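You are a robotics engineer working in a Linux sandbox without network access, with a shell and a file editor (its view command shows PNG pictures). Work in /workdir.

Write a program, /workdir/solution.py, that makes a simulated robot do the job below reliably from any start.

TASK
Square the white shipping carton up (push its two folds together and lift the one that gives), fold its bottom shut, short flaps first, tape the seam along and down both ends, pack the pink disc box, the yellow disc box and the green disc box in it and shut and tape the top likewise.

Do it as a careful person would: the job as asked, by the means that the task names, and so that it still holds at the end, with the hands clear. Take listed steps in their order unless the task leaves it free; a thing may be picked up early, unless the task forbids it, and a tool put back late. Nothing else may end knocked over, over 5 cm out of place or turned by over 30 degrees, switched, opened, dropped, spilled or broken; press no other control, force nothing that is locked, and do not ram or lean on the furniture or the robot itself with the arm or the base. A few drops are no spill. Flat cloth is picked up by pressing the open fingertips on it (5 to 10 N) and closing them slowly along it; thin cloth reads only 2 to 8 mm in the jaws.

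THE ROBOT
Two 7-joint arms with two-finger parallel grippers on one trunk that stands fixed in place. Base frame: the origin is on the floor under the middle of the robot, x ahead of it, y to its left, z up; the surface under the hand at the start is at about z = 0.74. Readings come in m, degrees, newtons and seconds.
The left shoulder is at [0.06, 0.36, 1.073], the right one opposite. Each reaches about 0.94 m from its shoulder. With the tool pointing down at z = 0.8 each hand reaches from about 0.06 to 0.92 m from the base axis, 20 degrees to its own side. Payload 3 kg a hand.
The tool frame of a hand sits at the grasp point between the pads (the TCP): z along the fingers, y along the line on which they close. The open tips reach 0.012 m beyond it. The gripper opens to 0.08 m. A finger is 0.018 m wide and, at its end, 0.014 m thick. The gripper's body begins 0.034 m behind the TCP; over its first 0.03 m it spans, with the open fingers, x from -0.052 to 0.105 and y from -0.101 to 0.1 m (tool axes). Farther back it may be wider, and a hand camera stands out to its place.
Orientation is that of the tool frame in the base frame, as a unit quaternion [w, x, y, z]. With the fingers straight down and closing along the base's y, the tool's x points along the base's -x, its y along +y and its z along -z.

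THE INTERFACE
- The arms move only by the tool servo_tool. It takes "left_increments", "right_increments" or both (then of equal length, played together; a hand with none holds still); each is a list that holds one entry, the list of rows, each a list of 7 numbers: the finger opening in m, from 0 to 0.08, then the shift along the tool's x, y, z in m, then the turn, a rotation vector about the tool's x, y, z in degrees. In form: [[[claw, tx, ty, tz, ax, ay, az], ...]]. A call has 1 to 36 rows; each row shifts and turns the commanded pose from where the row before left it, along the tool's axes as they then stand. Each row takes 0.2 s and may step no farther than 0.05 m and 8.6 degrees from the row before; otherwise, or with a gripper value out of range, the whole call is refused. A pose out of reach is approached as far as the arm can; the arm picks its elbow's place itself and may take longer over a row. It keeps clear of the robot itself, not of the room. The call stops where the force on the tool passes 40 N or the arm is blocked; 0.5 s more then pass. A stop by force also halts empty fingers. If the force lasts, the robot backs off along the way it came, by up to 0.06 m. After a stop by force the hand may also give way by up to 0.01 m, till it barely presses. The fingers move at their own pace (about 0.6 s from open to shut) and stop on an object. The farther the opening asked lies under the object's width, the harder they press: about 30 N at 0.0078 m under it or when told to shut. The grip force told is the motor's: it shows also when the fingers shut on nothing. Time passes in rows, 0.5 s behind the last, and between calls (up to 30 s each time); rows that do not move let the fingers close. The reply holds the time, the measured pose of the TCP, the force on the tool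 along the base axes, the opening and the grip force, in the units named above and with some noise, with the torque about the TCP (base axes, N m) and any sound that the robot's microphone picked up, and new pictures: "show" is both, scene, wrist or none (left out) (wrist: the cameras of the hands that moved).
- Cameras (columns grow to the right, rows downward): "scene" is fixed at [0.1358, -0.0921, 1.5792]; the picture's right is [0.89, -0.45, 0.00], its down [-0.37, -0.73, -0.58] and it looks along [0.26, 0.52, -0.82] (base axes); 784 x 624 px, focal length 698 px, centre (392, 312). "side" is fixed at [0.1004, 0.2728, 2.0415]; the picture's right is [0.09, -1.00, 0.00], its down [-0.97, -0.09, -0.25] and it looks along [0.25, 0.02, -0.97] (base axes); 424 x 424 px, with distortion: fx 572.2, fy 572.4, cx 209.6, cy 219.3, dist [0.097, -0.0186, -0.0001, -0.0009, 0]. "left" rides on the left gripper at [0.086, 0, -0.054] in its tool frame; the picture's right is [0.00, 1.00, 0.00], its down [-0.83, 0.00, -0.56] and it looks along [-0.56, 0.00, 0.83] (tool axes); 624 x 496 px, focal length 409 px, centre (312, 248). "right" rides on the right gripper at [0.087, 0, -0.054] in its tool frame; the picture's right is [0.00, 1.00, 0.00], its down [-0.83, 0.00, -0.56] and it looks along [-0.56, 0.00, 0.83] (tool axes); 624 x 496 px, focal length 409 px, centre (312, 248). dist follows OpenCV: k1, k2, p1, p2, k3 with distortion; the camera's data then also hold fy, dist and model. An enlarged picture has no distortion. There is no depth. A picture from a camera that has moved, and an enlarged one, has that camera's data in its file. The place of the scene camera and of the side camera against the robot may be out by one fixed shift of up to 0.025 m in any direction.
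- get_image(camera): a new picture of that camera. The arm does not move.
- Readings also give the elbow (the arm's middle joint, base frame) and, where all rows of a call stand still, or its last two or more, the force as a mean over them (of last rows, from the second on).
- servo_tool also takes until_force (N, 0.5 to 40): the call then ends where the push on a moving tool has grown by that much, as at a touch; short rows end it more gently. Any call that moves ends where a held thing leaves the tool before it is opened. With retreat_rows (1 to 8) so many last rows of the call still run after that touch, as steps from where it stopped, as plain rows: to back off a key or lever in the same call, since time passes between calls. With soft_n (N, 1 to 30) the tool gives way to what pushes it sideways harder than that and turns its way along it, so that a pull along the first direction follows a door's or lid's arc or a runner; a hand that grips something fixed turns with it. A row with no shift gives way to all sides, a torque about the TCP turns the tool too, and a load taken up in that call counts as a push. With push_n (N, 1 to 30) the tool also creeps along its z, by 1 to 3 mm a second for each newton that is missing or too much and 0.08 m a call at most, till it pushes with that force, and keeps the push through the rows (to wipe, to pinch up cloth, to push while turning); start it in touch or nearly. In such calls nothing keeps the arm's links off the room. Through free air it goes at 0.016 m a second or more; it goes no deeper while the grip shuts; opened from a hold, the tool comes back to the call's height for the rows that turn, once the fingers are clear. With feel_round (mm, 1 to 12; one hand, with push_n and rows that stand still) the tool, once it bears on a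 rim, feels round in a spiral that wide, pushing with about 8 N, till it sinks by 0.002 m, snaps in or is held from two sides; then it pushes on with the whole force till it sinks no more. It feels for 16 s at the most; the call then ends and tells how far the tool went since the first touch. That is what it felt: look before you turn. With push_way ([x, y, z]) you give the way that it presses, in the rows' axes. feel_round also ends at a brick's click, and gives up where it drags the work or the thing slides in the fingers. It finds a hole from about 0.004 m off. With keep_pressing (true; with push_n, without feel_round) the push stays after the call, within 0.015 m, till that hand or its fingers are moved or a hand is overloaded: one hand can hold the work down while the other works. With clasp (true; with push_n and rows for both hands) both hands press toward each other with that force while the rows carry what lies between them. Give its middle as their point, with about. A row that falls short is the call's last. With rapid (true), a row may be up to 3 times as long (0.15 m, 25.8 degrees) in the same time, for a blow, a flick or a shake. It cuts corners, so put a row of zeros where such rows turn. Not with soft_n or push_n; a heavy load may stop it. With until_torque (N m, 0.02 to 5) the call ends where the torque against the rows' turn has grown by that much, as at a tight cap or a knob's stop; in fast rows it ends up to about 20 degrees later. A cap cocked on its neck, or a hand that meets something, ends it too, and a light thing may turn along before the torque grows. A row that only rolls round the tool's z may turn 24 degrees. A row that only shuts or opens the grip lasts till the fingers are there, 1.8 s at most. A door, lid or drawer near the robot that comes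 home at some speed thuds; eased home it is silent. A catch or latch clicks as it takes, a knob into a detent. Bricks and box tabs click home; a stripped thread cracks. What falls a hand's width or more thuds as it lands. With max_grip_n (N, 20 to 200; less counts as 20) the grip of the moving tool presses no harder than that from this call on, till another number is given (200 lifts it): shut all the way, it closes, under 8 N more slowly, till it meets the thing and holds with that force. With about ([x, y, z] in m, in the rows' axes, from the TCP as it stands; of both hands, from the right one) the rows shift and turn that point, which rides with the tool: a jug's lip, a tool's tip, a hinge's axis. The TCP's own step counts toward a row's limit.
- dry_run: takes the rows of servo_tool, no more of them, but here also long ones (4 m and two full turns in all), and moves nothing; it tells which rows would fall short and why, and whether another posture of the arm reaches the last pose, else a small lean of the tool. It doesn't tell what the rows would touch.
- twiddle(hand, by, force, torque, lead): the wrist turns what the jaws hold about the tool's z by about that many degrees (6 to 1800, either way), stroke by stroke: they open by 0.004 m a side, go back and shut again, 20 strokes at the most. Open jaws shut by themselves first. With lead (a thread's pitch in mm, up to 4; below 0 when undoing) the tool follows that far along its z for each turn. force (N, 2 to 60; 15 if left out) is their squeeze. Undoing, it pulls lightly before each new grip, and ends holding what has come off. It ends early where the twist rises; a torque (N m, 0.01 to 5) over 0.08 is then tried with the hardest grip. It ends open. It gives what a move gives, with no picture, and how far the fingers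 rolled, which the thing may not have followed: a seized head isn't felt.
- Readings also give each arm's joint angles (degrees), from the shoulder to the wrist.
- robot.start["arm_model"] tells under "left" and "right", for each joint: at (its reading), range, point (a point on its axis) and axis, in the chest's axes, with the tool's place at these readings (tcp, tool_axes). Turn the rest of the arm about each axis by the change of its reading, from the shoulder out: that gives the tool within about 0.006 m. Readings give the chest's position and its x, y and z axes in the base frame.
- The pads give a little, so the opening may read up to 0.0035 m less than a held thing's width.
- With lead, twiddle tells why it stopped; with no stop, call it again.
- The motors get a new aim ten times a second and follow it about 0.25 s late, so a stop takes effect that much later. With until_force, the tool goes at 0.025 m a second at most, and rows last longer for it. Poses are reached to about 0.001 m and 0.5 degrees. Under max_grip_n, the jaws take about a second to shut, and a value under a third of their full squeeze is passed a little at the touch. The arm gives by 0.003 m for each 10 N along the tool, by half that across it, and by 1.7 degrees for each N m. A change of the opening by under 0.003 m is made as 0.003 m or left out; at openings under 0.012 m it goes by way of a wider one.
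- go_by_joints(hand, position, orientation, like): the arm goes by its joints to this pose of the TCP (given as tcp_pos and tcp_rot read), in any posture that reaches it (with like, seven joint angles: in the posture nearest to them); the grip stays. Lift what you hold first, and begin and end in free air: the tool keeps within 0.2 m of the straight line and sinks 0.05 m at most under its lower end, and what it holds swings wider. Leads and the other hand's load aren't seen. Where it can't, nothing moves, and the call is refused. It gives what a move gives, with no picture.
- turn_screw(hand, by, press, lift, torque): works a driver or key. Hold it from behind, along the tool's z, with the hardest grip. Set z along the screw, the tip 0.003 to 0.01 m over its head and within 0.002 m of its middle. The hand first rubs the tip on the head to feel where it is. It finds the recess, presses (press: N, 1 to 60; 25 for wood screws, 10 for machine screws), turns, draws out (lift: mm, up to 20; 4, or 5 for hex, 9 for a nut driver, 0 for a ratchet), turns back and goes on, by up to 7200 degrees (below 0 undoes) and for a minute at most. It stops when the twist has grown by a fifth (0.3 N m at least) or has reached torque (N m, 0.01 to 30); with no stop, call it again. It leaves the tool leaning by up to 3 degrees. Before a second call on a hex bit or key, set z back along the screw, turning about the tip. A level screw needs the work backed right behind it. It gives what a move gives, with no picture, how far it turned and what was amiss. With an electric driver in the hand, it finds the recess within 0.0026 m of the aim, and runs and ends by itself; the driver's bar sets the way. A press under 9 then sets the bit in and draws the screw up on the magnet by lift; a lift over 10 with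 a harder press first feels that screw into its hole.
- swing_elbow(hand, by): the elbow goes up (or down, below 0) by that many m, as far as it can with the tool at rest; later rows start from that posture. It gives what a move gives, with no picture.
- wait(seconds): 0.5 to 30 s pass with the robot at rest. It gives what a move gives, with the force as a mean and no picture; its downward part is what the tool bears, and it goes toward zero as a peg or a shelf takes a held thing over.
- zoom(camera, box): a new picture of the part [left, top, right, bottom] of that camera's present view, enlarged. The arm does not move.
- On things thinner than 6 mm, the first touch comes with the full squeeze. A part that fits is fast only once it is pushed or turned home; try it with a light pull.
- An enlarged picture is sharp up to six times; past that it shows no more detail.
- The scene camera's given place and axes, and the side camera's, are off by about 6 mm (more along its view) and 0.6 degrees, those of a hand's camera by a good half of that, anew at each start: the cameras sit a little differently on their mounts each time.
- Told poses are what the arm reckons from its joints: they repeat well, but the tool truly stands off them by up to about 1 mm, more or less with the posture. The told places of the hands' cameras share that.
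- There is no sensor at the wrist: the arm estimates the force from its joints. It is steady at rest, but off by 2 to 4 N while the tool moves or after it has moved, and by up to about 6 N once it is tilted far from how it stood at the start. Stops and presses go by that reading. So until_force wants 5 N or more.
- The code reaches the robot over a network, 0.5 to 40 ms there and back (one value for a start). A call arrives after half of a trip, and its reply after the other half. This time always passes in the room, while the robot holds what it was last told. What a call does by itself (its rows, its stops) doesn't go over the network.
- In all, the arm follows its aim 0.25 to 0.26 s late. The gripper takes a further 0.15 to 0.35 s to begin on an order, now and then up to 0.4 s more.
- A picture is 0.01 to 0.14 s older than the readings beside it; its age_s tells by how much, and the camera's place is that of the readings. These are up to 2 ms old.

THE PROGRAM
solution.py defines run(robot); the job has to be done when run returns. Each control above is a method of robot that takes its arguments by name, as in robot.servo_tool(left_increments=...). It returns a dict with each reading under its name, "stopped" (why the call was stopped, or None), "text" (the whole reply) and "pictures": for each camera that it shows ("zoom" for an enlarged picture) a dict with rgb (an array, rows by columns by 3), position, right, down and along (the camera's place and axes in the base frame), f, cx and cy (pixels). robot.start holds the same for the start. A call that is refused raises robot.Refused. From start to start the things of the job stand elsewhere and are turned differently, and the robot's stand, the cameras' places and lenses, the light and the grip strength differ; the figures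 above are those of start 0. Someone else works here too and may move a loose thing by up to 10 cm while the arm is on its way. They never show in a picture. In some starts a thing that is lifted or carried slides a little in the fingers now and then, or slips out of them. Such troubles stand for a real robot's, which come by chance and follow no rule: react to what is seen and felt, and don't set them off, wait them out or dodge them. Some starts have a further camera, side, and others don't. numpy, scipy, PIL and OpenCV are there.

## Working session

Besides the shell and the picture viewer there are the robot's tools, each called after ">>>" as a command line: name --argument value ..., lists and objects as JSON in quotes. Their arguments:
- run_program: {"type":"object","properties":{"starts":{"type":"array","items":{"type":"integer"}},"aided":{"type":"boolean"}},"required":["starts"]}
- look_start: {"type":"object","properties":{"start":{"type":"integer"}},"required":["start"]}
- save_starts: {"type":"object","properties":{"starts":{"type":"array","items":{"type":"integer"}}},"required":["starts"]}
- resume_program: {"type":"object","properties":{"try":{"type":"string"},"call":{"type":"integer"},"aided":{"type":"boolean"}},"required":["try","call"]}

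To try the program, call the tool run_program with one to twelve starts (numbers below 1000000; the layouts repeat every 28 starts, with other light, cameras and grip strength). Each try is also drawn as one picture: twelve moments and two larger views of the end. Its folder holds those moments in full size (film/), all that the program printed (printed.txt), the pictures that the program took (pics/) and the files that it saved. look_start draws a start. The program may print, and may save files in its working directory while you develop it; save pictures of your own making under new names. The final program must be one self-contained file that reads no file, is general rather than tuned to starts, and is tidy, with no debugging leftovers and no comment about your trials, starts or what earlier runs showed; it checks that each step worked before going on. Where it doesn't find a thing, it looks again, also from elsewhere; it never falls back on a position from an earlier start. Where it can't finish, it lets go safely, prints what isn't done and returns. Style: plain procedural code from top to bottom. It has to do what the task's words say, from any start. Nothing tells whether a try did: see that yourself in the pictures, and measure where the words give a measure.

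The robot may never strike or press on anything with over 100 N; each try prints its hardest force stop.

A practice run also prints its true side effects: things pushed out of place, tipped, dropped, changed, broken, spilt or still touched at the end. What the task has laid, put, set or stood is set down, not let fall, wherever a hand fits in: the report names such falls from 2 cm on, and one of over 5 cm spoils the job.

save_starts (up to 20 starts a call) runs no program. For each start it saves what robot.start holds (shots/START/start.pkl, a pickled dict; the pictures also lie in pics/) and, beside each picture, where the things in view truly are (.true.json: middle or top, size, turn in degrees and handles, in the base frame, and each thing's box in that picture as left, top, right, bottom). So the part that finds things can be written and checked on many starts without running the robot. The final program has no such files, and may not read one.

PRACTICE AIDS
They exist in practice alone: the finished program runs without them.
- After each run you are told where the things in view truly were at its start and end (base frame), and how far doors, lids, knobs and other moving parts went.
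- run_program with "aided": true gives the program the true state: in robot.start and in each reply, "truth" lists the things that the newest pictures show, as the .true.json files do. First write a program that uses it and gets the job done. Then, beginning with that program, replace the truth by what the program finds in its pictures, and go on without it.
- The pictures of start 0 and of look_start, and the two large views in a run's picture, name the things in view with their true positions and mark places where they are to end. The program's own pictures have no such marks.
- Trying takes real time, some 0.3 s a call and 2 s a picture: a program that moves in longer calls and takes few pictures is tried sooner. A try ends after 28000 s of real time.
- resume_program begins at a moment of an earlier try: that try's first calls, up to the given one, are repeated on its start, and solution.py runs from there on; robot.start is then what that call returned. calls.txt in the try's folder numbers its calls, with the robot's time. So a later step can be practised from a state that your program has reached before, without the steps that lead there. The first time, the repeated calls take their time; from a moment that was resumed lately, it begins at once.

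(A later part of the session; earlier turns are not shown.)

```bash
cd /workdir; cat src/core.py
```

```text
import itertools
import re

import cv2
import numpy as np
from scipy.spatial import cKDTree
from scipy.spatial.transform import Rotation

X, Y, Z = np.eye(3)
HANDS = ('left', 'right')
SIDE = {'left': 1, 'right': -1}
TABLE, TALLEST = 0.74, 1.01
TIP = np.array([0, 0, 0.012])
EYE = np.array([0.0865, 0, -0.054])
S = {}


class Snag(Exception):
    """A step did not work out."""


# ---------------------------------------------------------------- geometry

def sin(degrees):
    return np.sin(np.radians(degrees))


def cos(degrees):
    return np.cos(np.radians(degrees))


def unit(v):
    return np.array(v, float) / np.linalg.norm(v)


def rot(axis, degrees):
    return Rotation.from_rotvec(unit(axis) * np.radians(degrees)).as_matrix()


def heading(degrees):
    return np.array([cos(degrees), sin(degrees), 0])


def azimuth(v):
    return np.degrees(np.arctan2(v[1], v[0]))


def wrap(degrees, period=360):
    return (degrees + period / 2) % period - period / 2


def turn_between(R0, R1):
    return Rotation.from_matrix(R0.T @ R1).as_rotvec(degrees=True)


def frame(z, x):
    """Axes with this z, and x as near to the given one as can be."""
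    z = unit(z)
    x = unit(x - z * (x @ z))
    return np.column_stack([x, np.cross(z, x), z])


def leaning(way, degrees):
    """The direction that leans from straight down toward a level way."""
    return way * sin(degrees) - Z * cos(degrees)


def tip_at(point, R, opening, tip=TIP):
    """The hand pose that puts a point of the fingers (tool axes) at a place."""
    return point - R @ np.array(tip), R, opening


def raised(pose, by):
    return (pose[0] + by * Z,) + tuple(pose[1:])


def between(start, path, step, turn):
    """The poses at even steps from start through each pose of the path, as a list per leg."""
    legs = []
    for end in path:
        by = turn_between(start[1], end[1])
        count = int(np.ceil(max(np.linalg.norm(end[0] - start[0]) / step, np.linalg.norm(by) / turn, 1e-6) - 1e-9))
        legs.append((start, end, by, max(count, 1)))
        start = end
    return legs


def along(leg, share):
    start, end, by, _ = leg
    return start[0] + (end[0] - start[0]) * share, start[1] @ Rotation.from_rotvec(by * share, degrees=True).as_matrix()


# ---------------------------------------------------------------- moving the hands

def measured(hand):
    w, x, y, z = S['reply'][hand + '_tcp_rot']
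    return np.array(S['reply'][hand + '_tcp_pos']), Rotation.from_quat([x, y, z, w]).as_matrix()


def force(hand):
    return np.array(S['reply'][hand + '_ft_force'])


def jaws(hand):
    return S['reply'][hand + '_gripper_width']


def joints(hand):
    return np.array(S['reply'][hand + '_joint angles'], float)


def take_reply(reply):
    S['reply'] = reply
    for line in re.findall(r'heard: (.*)', reply['text']):
        S['heard'] += re.findall(r'[a-z]+', line)
    return reply


def sync(hand):
    S[hand] = measured(hand) + (S[hand][2],)


def servo(left=None, right=None, step=0.04, turn=8, hold=0, **options):
    """Leads the hands through their poses (place, axes, opening), leg by leg together. Tells why it stopped."""
    paths = {h: p if isinstance(p, list) else [p] for h, p in zip(HANDS, (left, right)) if p is not None}
    count = max(len(p) for p in paths.values())
    legs = {h: between(S[h], p + p[-1:] * (count - len(p)), step, turn) for h, p in paths.items()}
    poses = {h: [S[h]] for h in paths}
    for k in range(count):
        rows = max(legs[h][k][3] for h in paths)
        for h in paths:
            poses[h] += [along(legs[h][k], (i + 1) / rows) + (legs[h][k][1][2],) for i in range(rows)]
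    for h in paths:
        poses[h] += poses[h][-1:] * hold
    for first in range(0, len(poses[h]) - 1, 36):
        rows = {}
        for h in paths:
            part = poses[h][first:first + 37]
            rows[h + '_increments'] = [[[float(v) for v in (b[2], *(a[1].T @ (b[0] - a[0])), *turn_between(a[1], b[1]))]
                                        for a, b in zip(part, part[1:])]]
            S[h] = part[-1]
        reply = take_reply(S['robot'].servo_tool(**rows, **options))
        trace(paths)
        if reply['stopped'] or 'commanded pose' in reply['text'] or 'push_n' in options:
            for h in paths:
                sync(h)
        if reply['stopped']:
            return reply['stopped']
    return None


def work(left=None, right=None, **options):
    """A move that may touch things, and must get to its end."""
    stopped = servo(left, right, **options)
    if stopped:
        raise Snag('a move was stopped: ' + stopped)


def move(left=None, right=None, **options):
    """A move through free air; what it misses its end by is made good."""
    work(left, right, **options)
    for hand, path in zip(HANDS, (left, right)):
        for attempt in range(3):
            aim, (place, axes) = S[hand], measured(hand)
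            if path is None or np.linalg.norm(aim[0] - place) < 0.002 and np.linalg.norm(turn_between(aim[1], axes)) < 0.8:
                break
            if attempt == 2:
                if np.linalg.norm(aim[0] - place) > 0.01:
                    sync(hand)
                    raise Snag('the %s hand does not reach its place' % hand)
            else:
                sync(hand)
                work(**{hand: aim}, step=0.02, turn=4, hold=1)


def shifted(hand, by):
    return (S[hand][0] + by,) + S[hand][1:]


def set_jaws(hand, opening):
    work(**{hand: S[hand][:2] + (opening,)}, hold=3)
    return jaws(hand)


def pause(seconds):
    take_reply(S['robot'].wait(seconds=seconds))


# ---------------------------------------------------------------- choosing the arms' postures

# Balls that cover an arm: its shoulder, then its links, its wrist and its hand from these numbers on.
BALL_RADII = np.array([75, 75, 75, 75, 75, 65, 65, 65, 65, 50, 50, 50, 60, 55, 55, 55, 38, 38, 38, 28, 20]) / 1000
LINKS, WRIST, HAND = 3, 13, 16
TOOL_BALLS = np.array([[0, 0, -.245], [0, 0, -.2], [0, 0, -.15], [0, -.068, -.07], [0, 0, -.07], [0, .068, -.07],
                       [.093, 0, -.068], [0, 0, -.005]])


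def arm_chain(hand, Q):
    """Tool places, tool axes, joint points and joint axes for a batch of joint readings."""
    model = S['arms'][hand]
    R, t, points, axes = np.tile(np.eye(3), (len(Q), 1, 1)), np.tile(S['chest'], (len(Q), 1)), [], []
    for i in range(7):
        axis, point = unit(model['axis'][i]), np.array(model['point'][i])
        points.append(R @ point + t)
        axes.append(R @ axis)
        Ri = Rotation.from_rotvec((Q[:, i:i + 1] - model['at'][i]) * axis, degrees=True).as_matrix()
        t, R = t + np.einsum('nij,nj->ni', R, point - Ri @ point), R @ Ri
    return R @ np.array(model['tcp']) + t, R @ np.array(model['tool_axes']).T, np.stack(points, 1), np.stack(axes, 1)


def arm_balls(hand, Q):
    p, R, points, axes = arm_chain(hand, Q)
    shoulder, upper, elbow, wrist = (points[:, i] for i in (1, 2, 3, 4))
    balls = [shoulder - 0.12 * Z, shoulder + 0.06 * axes[:, 1], shoulder - 0.06 * axes[:, 1]]
    balls += [(shoulder + upper) / 2, upper, elbow + 0.05 * axes[:, 3], elbow - 0.05 * axes[:, 3]]
    forearm = SIDE[hand] * axes[:, 4]
    balls += [wrist + back * forearm for back in (0.3, 0.2)]
    balls += [wrist + back * forearm - 0.085 * axes[:, 5] for back in (0.13, 0.06, 0)] + [wrist]
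    return np.concatenate([np.stack(balls, 1), p[:, None] + TOOL_BALLS @ R.transpose(0, 2, 1)], 1)


def arm_solve(hand, Q, place, axes, rounds):
    """Moves each posture to the pose by the least joint motion, as the servo does."""
    for left in range(rounds, -1, -1):
        p, R, points, joint_axes = arm_chain(hand, Q)
        miss = np.hstack([place - p, 0.3 * Rotation.from_matrix(axes @ R.transpose(0, 2, 1)).as_rotvec()])
        if not left:
            return Q, np.linalg.norm(miss, axis=1)
        J = np.concatenate([np.cross(joint_axes, p[:, None] - points), 0.3 * joint_axes], 2)
        dq = (J @ np.linalg.solve(J.transpose(0, 2, 1) @ J + 1e-4 * np.eye(6), miss[..., None]))[..., 0]
        Q = Q + np.degrees(dq / np.maximum(1, np.abs(dq).max(1, keepdims=True) / 0.4))


def shortfall(room, wanted):
    return np.clip(1 - room / wanted, 0, None) ** 2


def posture_cost(hand, Q, other, paired=False):
    """Grows near the joints' ends, the room's wall, the things on the table and the other arm's balls.
    Hands that work as a pair may come near each other."""
    low, high = np.array(S['arms'][hand]['range']).T
    low[3] = 30
    margin = np.minimum(Q - low, high - Q)
    cost = shortfall(margin, 25).sum(1) + 20 * (margin.min(1) < 2) + 0.5 * (Q[:, 2] / 90) ** 2
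    balls = arm_balls(hand, Q)
    normal, distance = S['wall']
    to_wall = distance - balls @ normal - BALL_RADII
    cost += 6 * shortfall(to_wall[:, LINKS:WRIST].min(1), 0.05) + shortfall(to_wall[:, WRIST:].min(1), 0.03)
    cluttered = (hand == 'left') | (to_wall > S['lane']) & ((balls - S['corner']) @ S['inward'] > -BALL_RADII)
    cost += 3 * shortfall((balls[..., 2] - BALL_RADII - TABLE - 0.09 * cluttered)[:, LINKS:HAND].min(1), 0.04)
    cost += 0.3 * shortfall(balls[:, 5:7, 2].mean(1) - 1.0, 0.3)
    gaps = np.linalg.norm(balls[:, :, None] - other, axis=3) - BALL_RADII[:, None] - BALL_RADII
    gaps[..., HAND:, HAND:] += 1 if paired else -0.015
    return cost + 4 * shortfall(gaps.min((1, 2)), 0.06) + 20 * (to_wall[:, LINKS:].min(1) < 0.002)


def follow(hand, Q, path, other):
    """The worst cost of each posture as the servo leads it along the path, and the postures at the path's poses.
    The other arm's balls are given for each pose if the hands work as a pair, or once if it stands still."""
    paired, other = len(other) > 1, np.broadcast_to(other, (len(path),) + other.shape[1:])
    worst, track = posture_cost(hand, Q, other[0], paired), [Q]
    for k, leg in enumerate(between(path[0], path[1:], 0.04, 10)):
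        for i in range(leg[3]):
            share, before = (i + 1) / leg[3], Q
            Q, miss = arm_solve(hand, Q, *along(leg, share), 3)
            jump = np.clip(np.abs(Q - before).max(1) / 22 - 1, 0, None)
            cost = posture_cost(hand, Q, other[k] * (1 - share) + other[k + 1] * share, paired)
            worst = np.maximum(worst, cost + 1000 * miss * (miss > 0.001) + 3 * jump)
        track.append(Q)
    return worst, np.stack(track, 1)


def postures(hand, pose):
    """A spread of the postures that reach a pose."""
    low, high = np.array(S['arms'][hand]['range']).T
    spread = (-60, -30, 0, 30, 60)
    Q = np.array([joints(hand)] + [[a, 25, b, 120, c, 55, 0] for a in spread for b in spread for c in (-110, -40, 40, 110)])
    twist = Rotation.from_matrix(arm_chain(hand, Q)[1].transpose(0, 2, 1) @ pose[1]).as_quat()
    Q[:, 6] -= SIDE[hand] * np.degrees(2 * np.arctan2(twist[:, 2], twist[:, 3]))
    Q, miss = arm_solve(hand, Q, pose[0], pose[1], 20)
    Q = wrap(Q - (low + high) / 2) + (low + high) / 2
    Q = Q[(miss < 0.001) & (Q > low).all(1) & (Q < high).all(1)]
    return Q[np.unique(np.round(Q / 8), axis=0, return_index=True)[1]]


def other_arm(hand):
    other = HANDS[hand == 'left']
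    return arm_balls(other, joints(other)[None])


def other_shoulder(hand):
    return other_arm(hand) + 9 * (np.arange(len(BALL_RADII)) >= LINKS)[:, None]


def plan(hand, path, standing, working=None):
    """The ways to get to the path's first pose, the best first: (rank, postures along the path, whether by the joints).
    The other arm's balls are given as it stands meanwhile, and as it then works along the path, if it does."""
    now, Q = joints(hand)[None], postures(hand, path[0])
    at_rest = posture_cost(hand, now, standing[0])[0]
    way, track = follow(hand, now, [S[hand], path[0]], standing)
    start, ways = measured(hand)[0], np.zeros(len(Q))
    for share in np.linspace(0.1, 0.9, 7) if len(Q) else ():
        midway = now + (Q - now) * share
        place = arm_chain(hand, midway)[0]
        stray = np.linalg.norm(place - start - (path[0][0] - start) * share, axis=1)
        sunk = min(start[2], path[0][0][2]) - place[:, 2]
        ways = np.maximum(ways, posture_cost(hand, midway, standing[0]) + 2 * (stray > 0.18) + 2 * (sunk > 0.045))
    effort = np.append(0.25 + 0.07 * (np.abs(Q - now)[:, :6].sum(1) / 90) ** 2, 0)
    cost, tracks = follow(hand, np.vstack([Q, track[:, -1]]), path, standing if working is None else working)
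    rank = cost + effort + 0.7 * np.clip(np.append(ways, way) - np.maximum(cost, at_rest), 0, None)
    return [(rank[k], tracks[k], k < len(Q)) for k in np.argsort(rank) if rank[k] < 15]


def clear_height(axes):
    """How high the tool must be, turned this way, for the whole hand to pass over all that stands on the table."""
    return TALLEST + 0.07 - ((TOOL_BALLS @ axes.T)[:, 2] - BALL_RADII[-len(TOOL_BALLS):]).min()


def above(pose):
    return raised(pose, max(0, clear_height(pose[1]) - pose[0][2]))


def rise(*hands):
    low = {h: above(S[h]) for h in hands if above(S[h])[0][2] > S[h][0][2] + 0.005}
    if low:
        work(**low)


def travel(hand, pose, ways):
    """Takes the first of these ways that the robot will go. Gives the postures planned from there on."""
    x, y, z, w = Rotation.from_matrix(pose[1]).as_quat()
    for rank, track, by_joints in ways[:6]:
        if by_joints:
            try:
                reply = take_reply(S['robot'].go_by_joints(hand=hand, position=pose[0].tolist(), like=track[0].tolist(),
                                                           orientation=[float(v) for v in (w, x, y, z)]))
            except S['robot'].Refused:
                continue
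            sync(hand)
            if reply['stopped']:
                raise Snag('a move was stopped: ' + reply['stopped'])
        move(**{hand: pose})
        trace_plan(hand, rank, by_joints, track)
        return track
    raise Snag('the %s arm has no posture for the next move' % hand)


def apart(right, left):
    """The right hand's pose, taken so far to its side that both hands can turn freely."""
    ahead, aside, _ = (left[0] - right[0]) @ rot(Z, S['work'][2])
    by = np.sqrt(0.32 ** 2 - ahead ** 2) - aside if abs(ahead) < 0.32 else 0
    return (right[0] - max(by, 0) * heading(S['work'][2] + 90),) + right[1:]


def reach_both(*choices):
    """Takes both hands over the first poses of two paths that are gone in step, in postures that suit the whole paths.
    Of several such pairs it takes the easiest, and tells which."""
    rise(*HANDS)
    found = []
    for k, (left, right) in enumerate(choices):
        left, right = [above(left[0])] * 2 + left, [apart(above(right[0]), left[0]), above(right[0])] + right
        for rank, track, _ in plan('left', left, other_shoulder('left'))[:4]:
            ways = plan('right', right, other_arm('right'), arm_balls('left', track))
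            found += [(rank + ways[0][0], k, left, right, ways)] if ways else []
    if not found:
        raise Snag('the arms have no postures for the next move')
    _, best, left, right, ways = min(found, key=lambda entry: entry[0])
    track = travel('right', right[0], ways)
    travel('left', left[0], plan('left', left, other_arm('left'), arm_balls('right', track)))
    move(right=right[1])
    return best


def looking(target, way, slope, distance):
    """The hand pose whose camera sees the target along a level way, so many degrees downward."""
    axes = frame(leaning(way, 56 - slope), -way)
    return target - distance * leaning(way, 90 - slope) - axes @ EYE, axes, 0.08


def reach(hand, *paths):
    """Takes the hand over the first pose of a path, in a posture that suits the whole path.
    Of several it takes the first that is easy for the arm, or else the easiest, and tells which."""
    rise(hand)
    found = []
    for k, path in enumerate(paths):
        found += [(ways[0][0] + 0.2 * k, k, ways) for ways in [plan(hand, [above(path[0])] + path, other_arm(hand))] if ways]
        if found and found[-1][0] < 1.5:
            break
    if not found:
        raise Snag('the %s arm has no posture for the next move' % hand)
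    _, best, ways = min(found, key=lambda entry: entry[:2])
    travel(hand, above(paths[best][0]), ways)
    return best


def park(*hands, back=0):
    """Each hand goes to its own side, from where it looks at the work; so much farther back if the other needs the room."""
    rise(*hands)
    if 'right' in hands and apart(S['right'], S['left'])[0][1] < S['right'][0][1]:
        work(right=apart(S['right'], S['left']))
    x, y, yaw = S['work']
    for hand in sorted(hands, reverse=True):
        reach(hand, *([looking(np.array([x, y, TABLE + 0.14]), heading(yaw - aside * SIDE[hand]), slope - 50 * more, distance + more)]
                      for more in sorted({back, back / 2, 0}, reverse=True)
                      for aside, slope, distance in ((55, 52, 0.48), (40, 49, 0.5), (70, 55, 0.48), (25, 42, 0.52), (15, 35, 0.6))))


def make_way(hand):
    park(HANDS[hand == 'left'], back=0.14)


def begin(robot):
    S.update(robot=robot, arms=robot.start['arm_model'], chest=np.array(robot.start['chest position']),
             heard=[], lane=0, casts={}, mounts=np.zeros((2, 6)), at={}, held={})
    take_reply(robot.start)
    for hand in HANDS:
        S[hand] = measured(hand) + (min(jaws(hand), 0.08),)
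```

```bash
cd /workdir; cat src/job.py
```

```text
# ---------------------------------------------------------------- taking hold and letting go

def grip(hand, least, most, what):
    if not least < set_jaws(hand, 0.0) < most:
        raise Snag('the %s does not sit in the hand' % what)


def withdraw(hand, opening, by=0.05):
    set_jaws(hand, opening)
    S['held'].pop(hand, None)
    work(**{hand: shifted(hand, -by * S[hand][1][:, 2])}, step=0.01)


def put_back(hand):
    """Sets what the hand holds down where it was taken."""
    home = S['held'][hand]
    if np.linalg.norm((S[hand][0] - home[0])[:2]) > 0.01:
        reach(hand, [home])
    servo(**{hand: raised(home, 0.03)}, step=0.012)
    servo(**{hand: raised(home, -0.004)}, step=0.003, until_force=6)
    note('down', hand)
    withdraw(hand, 0.05)


def let_go():
    """Sets down what the hands hold, and takes them up. A hand that holds the carton down is the last to leave."""
    for hand in HANDS:
        sync(hand)
        if jaws(hand) < 0.015:
            S['held'].pop(hand, None)
    for hand in list(S['held']):
        servo(**{hand: above(S[hand])}, step=0.01)
    for hand in HANDS:
        if hand not in S['held'] and S[hand][2] == 0:
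            if jaws(hand) > 0.0012:
                servo(**{hand: shifted(hand, -0.04 * Z)}, step=0.004, until_force=6)
            servo(**{hand: S[hand][:2] + (min(jaws(hand) + 0.015, 0.08),)}, hold=3)
        servo(**{hand: shifted(hand, 0.015 * (Z - S[hand][1][:, 2]))}, step=0.005)
    for hand in HANDS:
        servo(**{hand: above(S[hand])}, step=0.015)
    for hand in list(S['held']):
        put_back(hand)


# ---------------------------------------------------------------- making room

def carried_along(pose, start, end):
    """Where a hand's pose goes if it rides on a thing that goes from start to end."""
    turn = rot(Z, end[2] - start[2])
    return placed(0 * Z, end) + turn @ (pose[0] - placed(0 * Z, start)), turn @ pose[1], pose[2]


def lower_onto(name, hand, grasp, peek):
    """Takes the open hand down round a thing, by where it sees the thing from so far off the grasp."""
    move(**{hand: (grasp[0] + peek,) + grasp[1:]}, step=0.025)
    seen = seen_again(name, hand)
    if seen is None:
        raise Snag('the %s is not where it was' % name)
    grasp, S['at'][name] = carried_along(grasp, S['at'][name], seen), seen
    move(**{hand: raised(grasp, min(peek[2] - 0.025, 0.045))}, step=0.015)
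    work(**{hand: grasp}, step=0.006, until_force=8)


def shift_box(colour, kept_clear):
    """Slides a box to a place where it is in nobody's way and can be taken squarely."""
    def go(_):
        options = [(box, grasp, goal) for box, grasp in box_grasps(colour)[:6]
                   for goal in itertools.islice(free_places(colour, box, grasp, kept_clear), 0, 12, 6)]
        return options[reach('left', *([grasp, carried_along(grasp, box, goal)] for box, grasp, goal in options))]

    box, grasp, goal = approach(colour, go, 'left')
    print('   shift', colour, I(box * (1e3, 1e3, 1)), I(goal * (1e3, 1e3, 1)), 'askew %d' % wrap(azimuth(grasp[1][:, 0]) - box[2]))
    lower_onto(colour, 'left', grasp, 0.05 * Z)
    grip('left', 0.027, 0.07, colour + ' box')
    note('grip', 'left')
    there = carried_along(grasp, box, goal)[:2] + (0.0,)
    work(left=[raised(S['left'], 0.003), raised(there, 0.003), there], step=0.006, turn=4)
    withdraw('left', grasp[2])
    S['at'][colour] = goal
    find_again(colour, True)


def drag_flat_carton(goal, gain):
    """Open fingertips press on the carton's middle and take it along. They turn farther than it is to turn, as it lags."""
    def go(flat):
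        route = drag_route(flat, goal)
        options = [(hand, [tip_at(placed(0.012 * Z, at), frame(-Z, heading(flat[2] + turn + gain * (at[2] - flat[2]))), 0.08)
                           for at in route]) for hand in HANDS for turn in (90, 270)]
        hand, path = min(options, key=lambda option: strain(*option))
        print('   route', hand, *[I(at * (1e3, 1e3, 1)) for at in route])
        make_way(hand)
        reach(hand, path)
        return hand, path

    hand, path = approach('flat carton', go, *HANDS)
    move(**{hand: raised(path[0], 0.012)}, step=0.02)
    free = force(hand)[2]
    for depth in np.arange(0.003, 0.014, 0.002):
        work(**{hand: raised(path[0], -depth)}, step=0.005, hold=2)
        if force(hand)[2] - free > 8:
            break
    work(**{hand: [raised(pose, -depth) for pose in path]}, step=0.007, turn=3, hold=2)
    work(**{hand: shifted(hand, 0.03 * Z)}, step=0.01)
    see_carton('flat carton', goal)


def lay_out():
    """Chooses where to work, clears that place of boxes and brings the flat carton there."""
    S['work'] = choose_work_place()
    print('   work', I(S['work'] * (1e3, 1e3, 1)), S['dbg'])
    goal = choose_flat_place(carton(), S['work'])
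    print('   flat', I(goal * (1e3, 1e3, 1)), S['dbg'])
    needed = np.vstack([work_sweep(S['work']), flat_sweep(goal)])
    for colour in COLOURS:
        if room(needed, [colour]) < 0.014:
            find_again(colour, True)
            shift_box(colour, needed)
    gain = 1.1
    for _ in range(6):
        if same_place(carton(), goal, 0.012, 5):
            return
        asked = wrap(goal[2] - carton()[2])
        drag_flat_carton(goal, gain)
        if abs(asked) > 8:
            gain = np.clip(gain / max(1 - wrap(goal[2] - carton()[2]) / asked, 0.1), 1, 2)
    raise Snag('the flat carton does not come to its place')


# ---------------------------------------------------------------- squaring the carton up and turning it over

def square_up():
    """Pushes the folds together and lifts them, well past square, as the card springs back. Leaves it on a short wall."""
    def go(flat):
        wide = [raised(pose, 0.012) for pose in fold_poses(flat, 2, 0, -0.024, 0)]
        reach_both([[first] + path[::5] for first, path in zip(wide, fold_paths(flat, OPENING))])
        return flat, wide

    flat, wide = approach('flat carton', go, *HANDS)
    opening, aside = fold_paths(flat, OPENING), heading(flat[2] + 90)
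    move(*wide, step=0.02)
    work(*(raised(path[0], 0.004) for path in opening), step=0.004)
    work(opening[0][0], opening[1][0], step=0.001)
    work(*opening, hold=2)
    pause(30)
    pause(15)
    work(*fold_paths(flat, EASING))
    work(shifted('left', 0.03 * (Z + aside)), shifted('right', 0.03 * Z - 0.02 * aside), step=0.006)


def is_squared():
    return see_carton('lying sleeve', lying_pose(carton()))


def stand_up(shut):
    """Pinches a long flap of the lying carton, and stands the carton at the work place with that end on top."""
    def go(lying):
        path = standing_path(lying, S['work'], shut)
        make_way('right')
        reach('right', path)
        return path

    before, pinch, *swing = approach(S['form'], go, *HANDS)
    move(right=before)
    work(right=pinch, step=0.01)
    grip('right', 0.0012, 0.006, 'flap')
    work(right=swing, step=0.008, turn=4, hold=2)
    set_jaws('right', 0.04)
    work(right=shifted('right', 0.05 * Z), step=0.01)


def stands(shut):
    return see_carton(standing_form(shut), opened(S['work'], 0 if shut else 5))


def standing_form(shut):
    return 'standing carton' if shut else 'standing sleeve'


def tip_over():
    """Takes the carton between both hands and lays it on its far end, with its mouth toward the robot."""
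    pose = carton()
    reach_both([[first] + path[::3] for first, path in zip(clasp_poses(pose, pose, 0, 0, -0.025), tipping_paths(pose, S['work'], 0))])
    work(*clasp_poses(pose, pose, 0, 0, -0.025), step=0.01, until_force=10)
    work(*clasp_poses(pose, pose, 0, 0, -0.008), step=0.008, hold=3)
    free = force('left') - force('right')
    for press in np.arange(0.002, 0.013, 0.0015):
        work(*clasp_poses(pose, pose, 0, 0, press), step=0.004, hold=3)
        if (force('left') - force('right') - free) @ heading(pose[2] + 90) > 22:
            break
    else:
        raise Snag('the carton is not between the hands')
    work(*tipping_paths(pose, S['work'], press), step=0.006, turn=3, hold=2)
    work(*clasp_poses(pose, S['work'], 90, 0, -0.025), step=0.006)


def lies():
    return see_carton('lying carton', opened(S['work']))


# ---------------------------------------------------------------- folding the flaps

SHORT_FLAPS, LONG_FLAPS = [4, 5], [6, 7]


def fold_short_flaps(packed):
    """Folds both at once, so that the carton stays where it is, and holds them past level till the creases have set."""
    def go(pose):
        far, near = (short_flap_path(pose, packed, end, 100 if packed else 105) for end in (1, -1))
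        return (near, far) if reach_both((far[::5], near[::5]), (near[::5], far[::5])) else (far, near)

    left, right = approach(S['form'], go, *HANDS)
    move(left[0], right[0], step=0.02)
    work(left, right)
    note('shorts', 'left', 'right')
    pause(20)
    work(left[:8:-1], right[:8:-1])


def short_flaps_folded(packed):
    see_carton(S['form'], np.r_[carton()[:4], 62, 62, carton()[LONG_FLAPS]], *SHORT_FLAPS)
    return carton()[SHORT_FLAPS].min() > 35


def fold_long_flaps(packed):
    """The left hand keeps the short flaps down till the right long flap lies on them, and then folds the left one."""
    def go(pose):
        keeping, lefts, rights = long_flap_paths(pose, packed, packed)
        reach_both((keeping[:1] + keeping + [lefts[0], lefts[-1]], rights[:1] + rights[-1:] * 5))
        return keeping, lefts, rights, heading(pose[2] + 90)

    keeping, lefts, rights, aside = approach(S['form'], go, *HANDS)
    move(raised(keeping[0], 0.056), rights[0], step=0.02)
    work(left=keeping[0], step=0.006, hold=2)
    work(right=rights, step=0.004)
    note('A', 'left', 'right')
    work(left=keeping[1:] + lefts[:1], step=0.02)
    work(left=lefts, step=0.004)
    work(raised(lefts[-1], -0.0035), raised(rights[-1], -0.0035), hold=2)
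    note('longs', 'left', 'right')
    pause(20)
    work(lefts[:-7:-1], rights[:-7:-1], step=0.01)
    work(shifted('left', 0.02 * (Z + aside)), shifted('right', 0.02 * (Z - aside)), step=0.01)


def long_flaps_folded(packed):
    see_carton(S['form'], opened(carton(), 0, 80, 50), *LONG_FLAPS)
    return carton()[LONG_FLAPS].min() > 30


def spread_long_flaps():
    """Bends both long flaps outward, so that the hand can go down to the rim between them."""
    def go(pose):
        paths = spreading_paths(pose)
        reach_both([path[::5] for path in paths])
        return paths

    paths = approach(S['form'], go, *HANDS)
    move(*(raised(path[0], 0.03) for path in paths), step=0.02)
    work(*paths, step=0.006, hold=10)
    work(*([path[4], path[3], raised(path[3], 0.06)] for path in paths), step=0.01)


def long_flaps_spread():
    see_carton(S['form'], opened(carton(), 0, 0, -58), *LONG_FLAPS)
    return carton()[LONG_FLAPS].max() < -40


# ---------------------------------------------------------------- taping

def roll(top, ahead, *keys):
    """Takes the roller through these places (way, height, lean). Gives what was heard."""
    S['heard'] = []
    work(right=[rolling(top, ahead, *key) for key in keys], step=0.004, turn=3, hold=3)
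    S['log'] += ' %s:%s%s' % (I(np.array(keys[-1][:2]) * 1e3).replace('-', ''), I([force('right') @ ahead] if abs(keys[-1][0]) > 0.1 else [force('right')[2]]), ('g%d' % (jaws('right') * 1e4 % 100) if jaws('right') > 0.022 else '') + ''.join(w[0].upper() for w in S['heard']))
    if not 0.018 < jaws('right') < 0.03:
        raise Snag('the tape gun does not sit in the hand')
    return S['heard']


def press_on(top, ahead, key, inward, free):
    """Takes the roller to a place, and inward from there till tape is heard to come off or it presses hard. Gives that place."""
    key, inward = np.array(key), np.array(inward)
    for _ in range(16):
        if 'rip' in roll(top, ahead, key) or (force('right') - free[0]) @ (inward[0] * ahead - inward[1] * Z) > 8 \
                or jaws('right') > free[1] + 0.001:
            return key
        key[:2] += 0.0015 * inward
    raise Snag('the roller does not meet the carton')


def tape_wall(top, ahead, way, heights, lean):
    roll(top, ahead, (way, heights[0], lean))
    free, inward = (force('right'), jaws('right')), -np.sign(way)
    for height in heights:
        way = press_on(top, ahead, (way, height, lean), (inward, 0), free)[0]
    return way


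def run_tape(top, ahead, holding):
    """Up the far end, along the seam and down the near end, where tipping the gun back cuts the tape."""
    S['log'] = '   '
    move(right=[rolling(top, ahead, -0.13, 0.03, 5), rolling(top, ahead, -0.126, DOWN, 5)], step=0.01)
    way = tape_wall(top, ahead, -0.119, WALL_HEIGHTS[::-1], 5)
    roll(top, ahead, (way - 0.004, 0.005, 5), (way, 0.016, 5), (-0.094, 0.016, 3))
    free = force('right'), jaws('right')
    height = press_on(top, ahead, (-0.094, 0.0135, 3), (0, -1), free)[1] - 0.001
    for way in (-0.078, -0.055, -0.03, 0, 0.03, 0.06, 0.094):
        roll(top, ahead, (way, height, np.interp(way, (-0.094, 0, 0.094), (3, -18, 34))))
        height += np.clip(0.0002 * (force('right')[2] - free[0][2] - 8), -0.001, 0.002)
        if way == 0:
            work(left=holding[1:5], step=0.02)
            work(left=holding[5], step=0.004, hold=2)
    roll(top, ahead, (0.103, height + 0.002, 42), (0.114, 0.01, 56), (0.121, 0.002, 70))
    way = tape_wall(top, ahead, 0.119, WALL_HEIGHTS, 76)
    for lean in range(48, 19, -4):
        if 'snap' in roll(top, ahead, (way + 0.002, DOWN, lean)):
            break
    else:
        raise Snag('the tape is not cut')
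    print(S.pop('log'))
    work(right=[rolling(top, ahead, 0.135, DOWN + 0.008, lean), rolling(top, ahead, 0.145, 0.06, lean)], step=0.012)


def take_gun(grasp):
    """Takes the gun by the handle with a finger against the roll, which keeps it from turning in the hand."""
    lower_onto('tape gun', 'right', grasp, 0.11 * Z + 0.05 * heading(S['at']['tape gun'][2]))
    work(right=shifted('right', 0.011 * heading(S['at']['tape gun'][2])), step=0.002, hold=1)
    grip('right', 0.019, 0.025, 'tape gun')
    S['held']['right'] = S['right']
    work(right=raised(S['right'], 0.02), step=0.005)
    gun_check()
    work(right=raised(S['right'], 0.25), step=0.012)


def tape_seam(packed):
    def go(pose):
        top, ahead, left = site(pose, rim_height(packed) + 0.0015)
        grasp, holding = gun_grasp(S['at']['tape gun']), holding_path(pose, packed)
        beside = [rolling(top - 0.17 * left, ahead, way, 0.06, lean) for way, lean in ((0.12, 25), (-0.11, 5))]
        reach_both((holding[:1] * 5 + holding + holding[-1:] * 7,
                    [grasp, raised(grasp, 0.27), beside[1]] + taping_path(pose, packed) + beside + [raised(grasp, 0.27)]))
        return top, ahead, grasp, holding, beside

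    find_again('tape gun')
    top, ahead, grasp, holding, beside = approach(S['form'], go, 'left')
    move(left=raised(holding[0], 0.06))
    work(left=holding[0], step=0.005, hold=2)
    take_gun(grasp)
    move(right=beside[1], step=0.02, turn=4)
    run_tape(top, ahead, holding)
    work(left=raised(holding[-1], 0.06), step=0.01)
    work(right=beside + [raised(S['held']['right'], 0.27)], step=0.02, turn=4)
    put_back('right')


def shows_tape(views, points):
    tones = [lookup(view['tone'], project(view, points)) for view in views]
    print('     tape', [round(float(np.mean(tone[:, :2].sum(1) > 0.5)), 2) for tone in tones])
    return any(np.mean(tone[:, :2].sum(1) > 0.5) > 0.85 for tone in tones)


def is_taped(packed):
    """There is tape along the seam, as low as the flaps lie when they are flat, and down each end that a hand can look at."""
    see_carton(S['form'], opened(carton(), 0, 90, 90))
    views, top = S['views'], rim_height(packed) + 0.001
    pose = refine(views, SHAPES[S['form']], opened(carton(), 0, 90, 90), (6, 4, 3))
    if not shows_tape(views, placed(lattice(np.linspace(-0.095, 0.095, 20), (-0.008, 0.008), [top]), pose)):
        return False
    S['at'][S['form']] = pose
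    for end in (-1, 1):
        points = placed(lattice([end * (LENGTH + 0.001)], (-0.008, 0, 0.008), top - np.linspace(0.008, 0.028, 5)), pose)
        if end > 0 or not shows_tape(views, points):
            closer = look_at(points.mean(0), -end * heading(pose[2]), 62, 0.36)
            if closer and not shows_tape(closer, points):
                return False
    return True


# ---------------------------------------------------------------- packing

def square_grasps(colour):
    return [grasp for way in (0, 180) for grasp in [box_grasp(S['at'][colour] + (0, 0, way))]
            if room(hand_points(grasp, raised(grasp, 0.025), raised(grasp, 0.05)), other_things(colour)) > 0.012]


def pack(colour):
    """Takes a box by its faces, a little off its middle, and stands it in the carton."""
    def go(_):
        grasps = square_grasps(colour)
        return grasps[reach('left', *([grasp, above(grasp), above(put), put] for grasp in grasps), *([grasp] for grasp in grasps)) % len(grasps)]

    find_again(colour, True)
    for _ in range(3):
        if not square_grasps(colour):
            shift_box(colour, placed(slab(0.15, 0.15, 0.04), carton()))
    put = slot_pose(carton(), SLOTS[colour])
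    grasp = approach(colour, go, 'left')
    lower_onto(colour, 'left', grasp, 0.05 * Z)
    grip('left', 0.028, 0.035, colour + ' box')
    S['held']['left'] = S['left']
    work(left=above(S['left']), step=0.015)
    reach('left', [put])
    move(left=raised(put, 0.17), step=0.02)
    if seen_again(S['form'], 'right') is None:
        put = slot_pose(find_again(S['form']), SLOTS[colour])
        move(left=raised(put, 0.17), step=0.02, turn=6)
    servo(left=put, step=0.006, until_force=8)
    note('in', 'left')
    if S['left'][0][2] > put[0][2] + 0.025:
        raise Snag('the %s box does not go in' % colour)
    withdraw('left', 0.037, 0.11)


def is_packed(colour):
    see_carton(S['form'], carton())
    points = placed(slab(LENGTH - 0.02, WIDTH - 0.015, 0.08), carton())
    tones = [lookup(view['tone'], project(view, points)) for view in S['views']]
    print('     inside', [round(float(np.mean(likeness(tone, colour) > 0.4)), 2) for tone in tones])
    if any(np.mean(likeness(tone, colour) > 0.4) > 0.03 for tone in tones):
        del S['at'][colour]
    return colour not in S['at']


# ---------------------------------------------------------------- the job

STEPS = [('look the table over', survey, None), ('bring the flat carton within reach', lay_out, None),
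         ('square the carton up', square_up, is_squared), ('stand it bottom up', stand_up, stands, False),
         ('fold the short bottom flaps', fold_short_flaps, short_flaps_folded, False),
         ('fold the long bottom flaps', fold_long_flaps, long_flaps_folded, False),
         ('tape the bottom', tape_seam, is_taped, False),
         ('lay the carton down', tip_over, lies), ('stand it upright', stand_up, stands, True),
         ('spread the long top flaps', spread_long_flaps, long_flaps_spread),
         *[('pack the %s box' % colour, pack, is_packed, colour) for colour in COLOURS],
         ('fold the short top flaps', fold_short_flaps, short_flaps_folded, True),
         ('fold the long top flaps', fold_long_flaps, long_flaps_folded, True),
         ('tape the top', tape_seam, is_taped, True)]


def carry_out(words, action, check, *arguments):
    """Does a step, and again if it has not worked. Tells whether it is done."""
    for _ in range(3):
        try:
            try:
                action(*arguments)
            except Snag as snag:
                print('SNAG Trouble while trying to %s: %s.' % (words, snag))
                trouble()
                let_go()
                if check is None:
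                    continue
            if check is None or check(*arguments):
                return True
            print('SNAG not done', words)
        except Snag as snag:
            print('SNAG Cannot go on: %s.' % snag)
            return False
    return False
```

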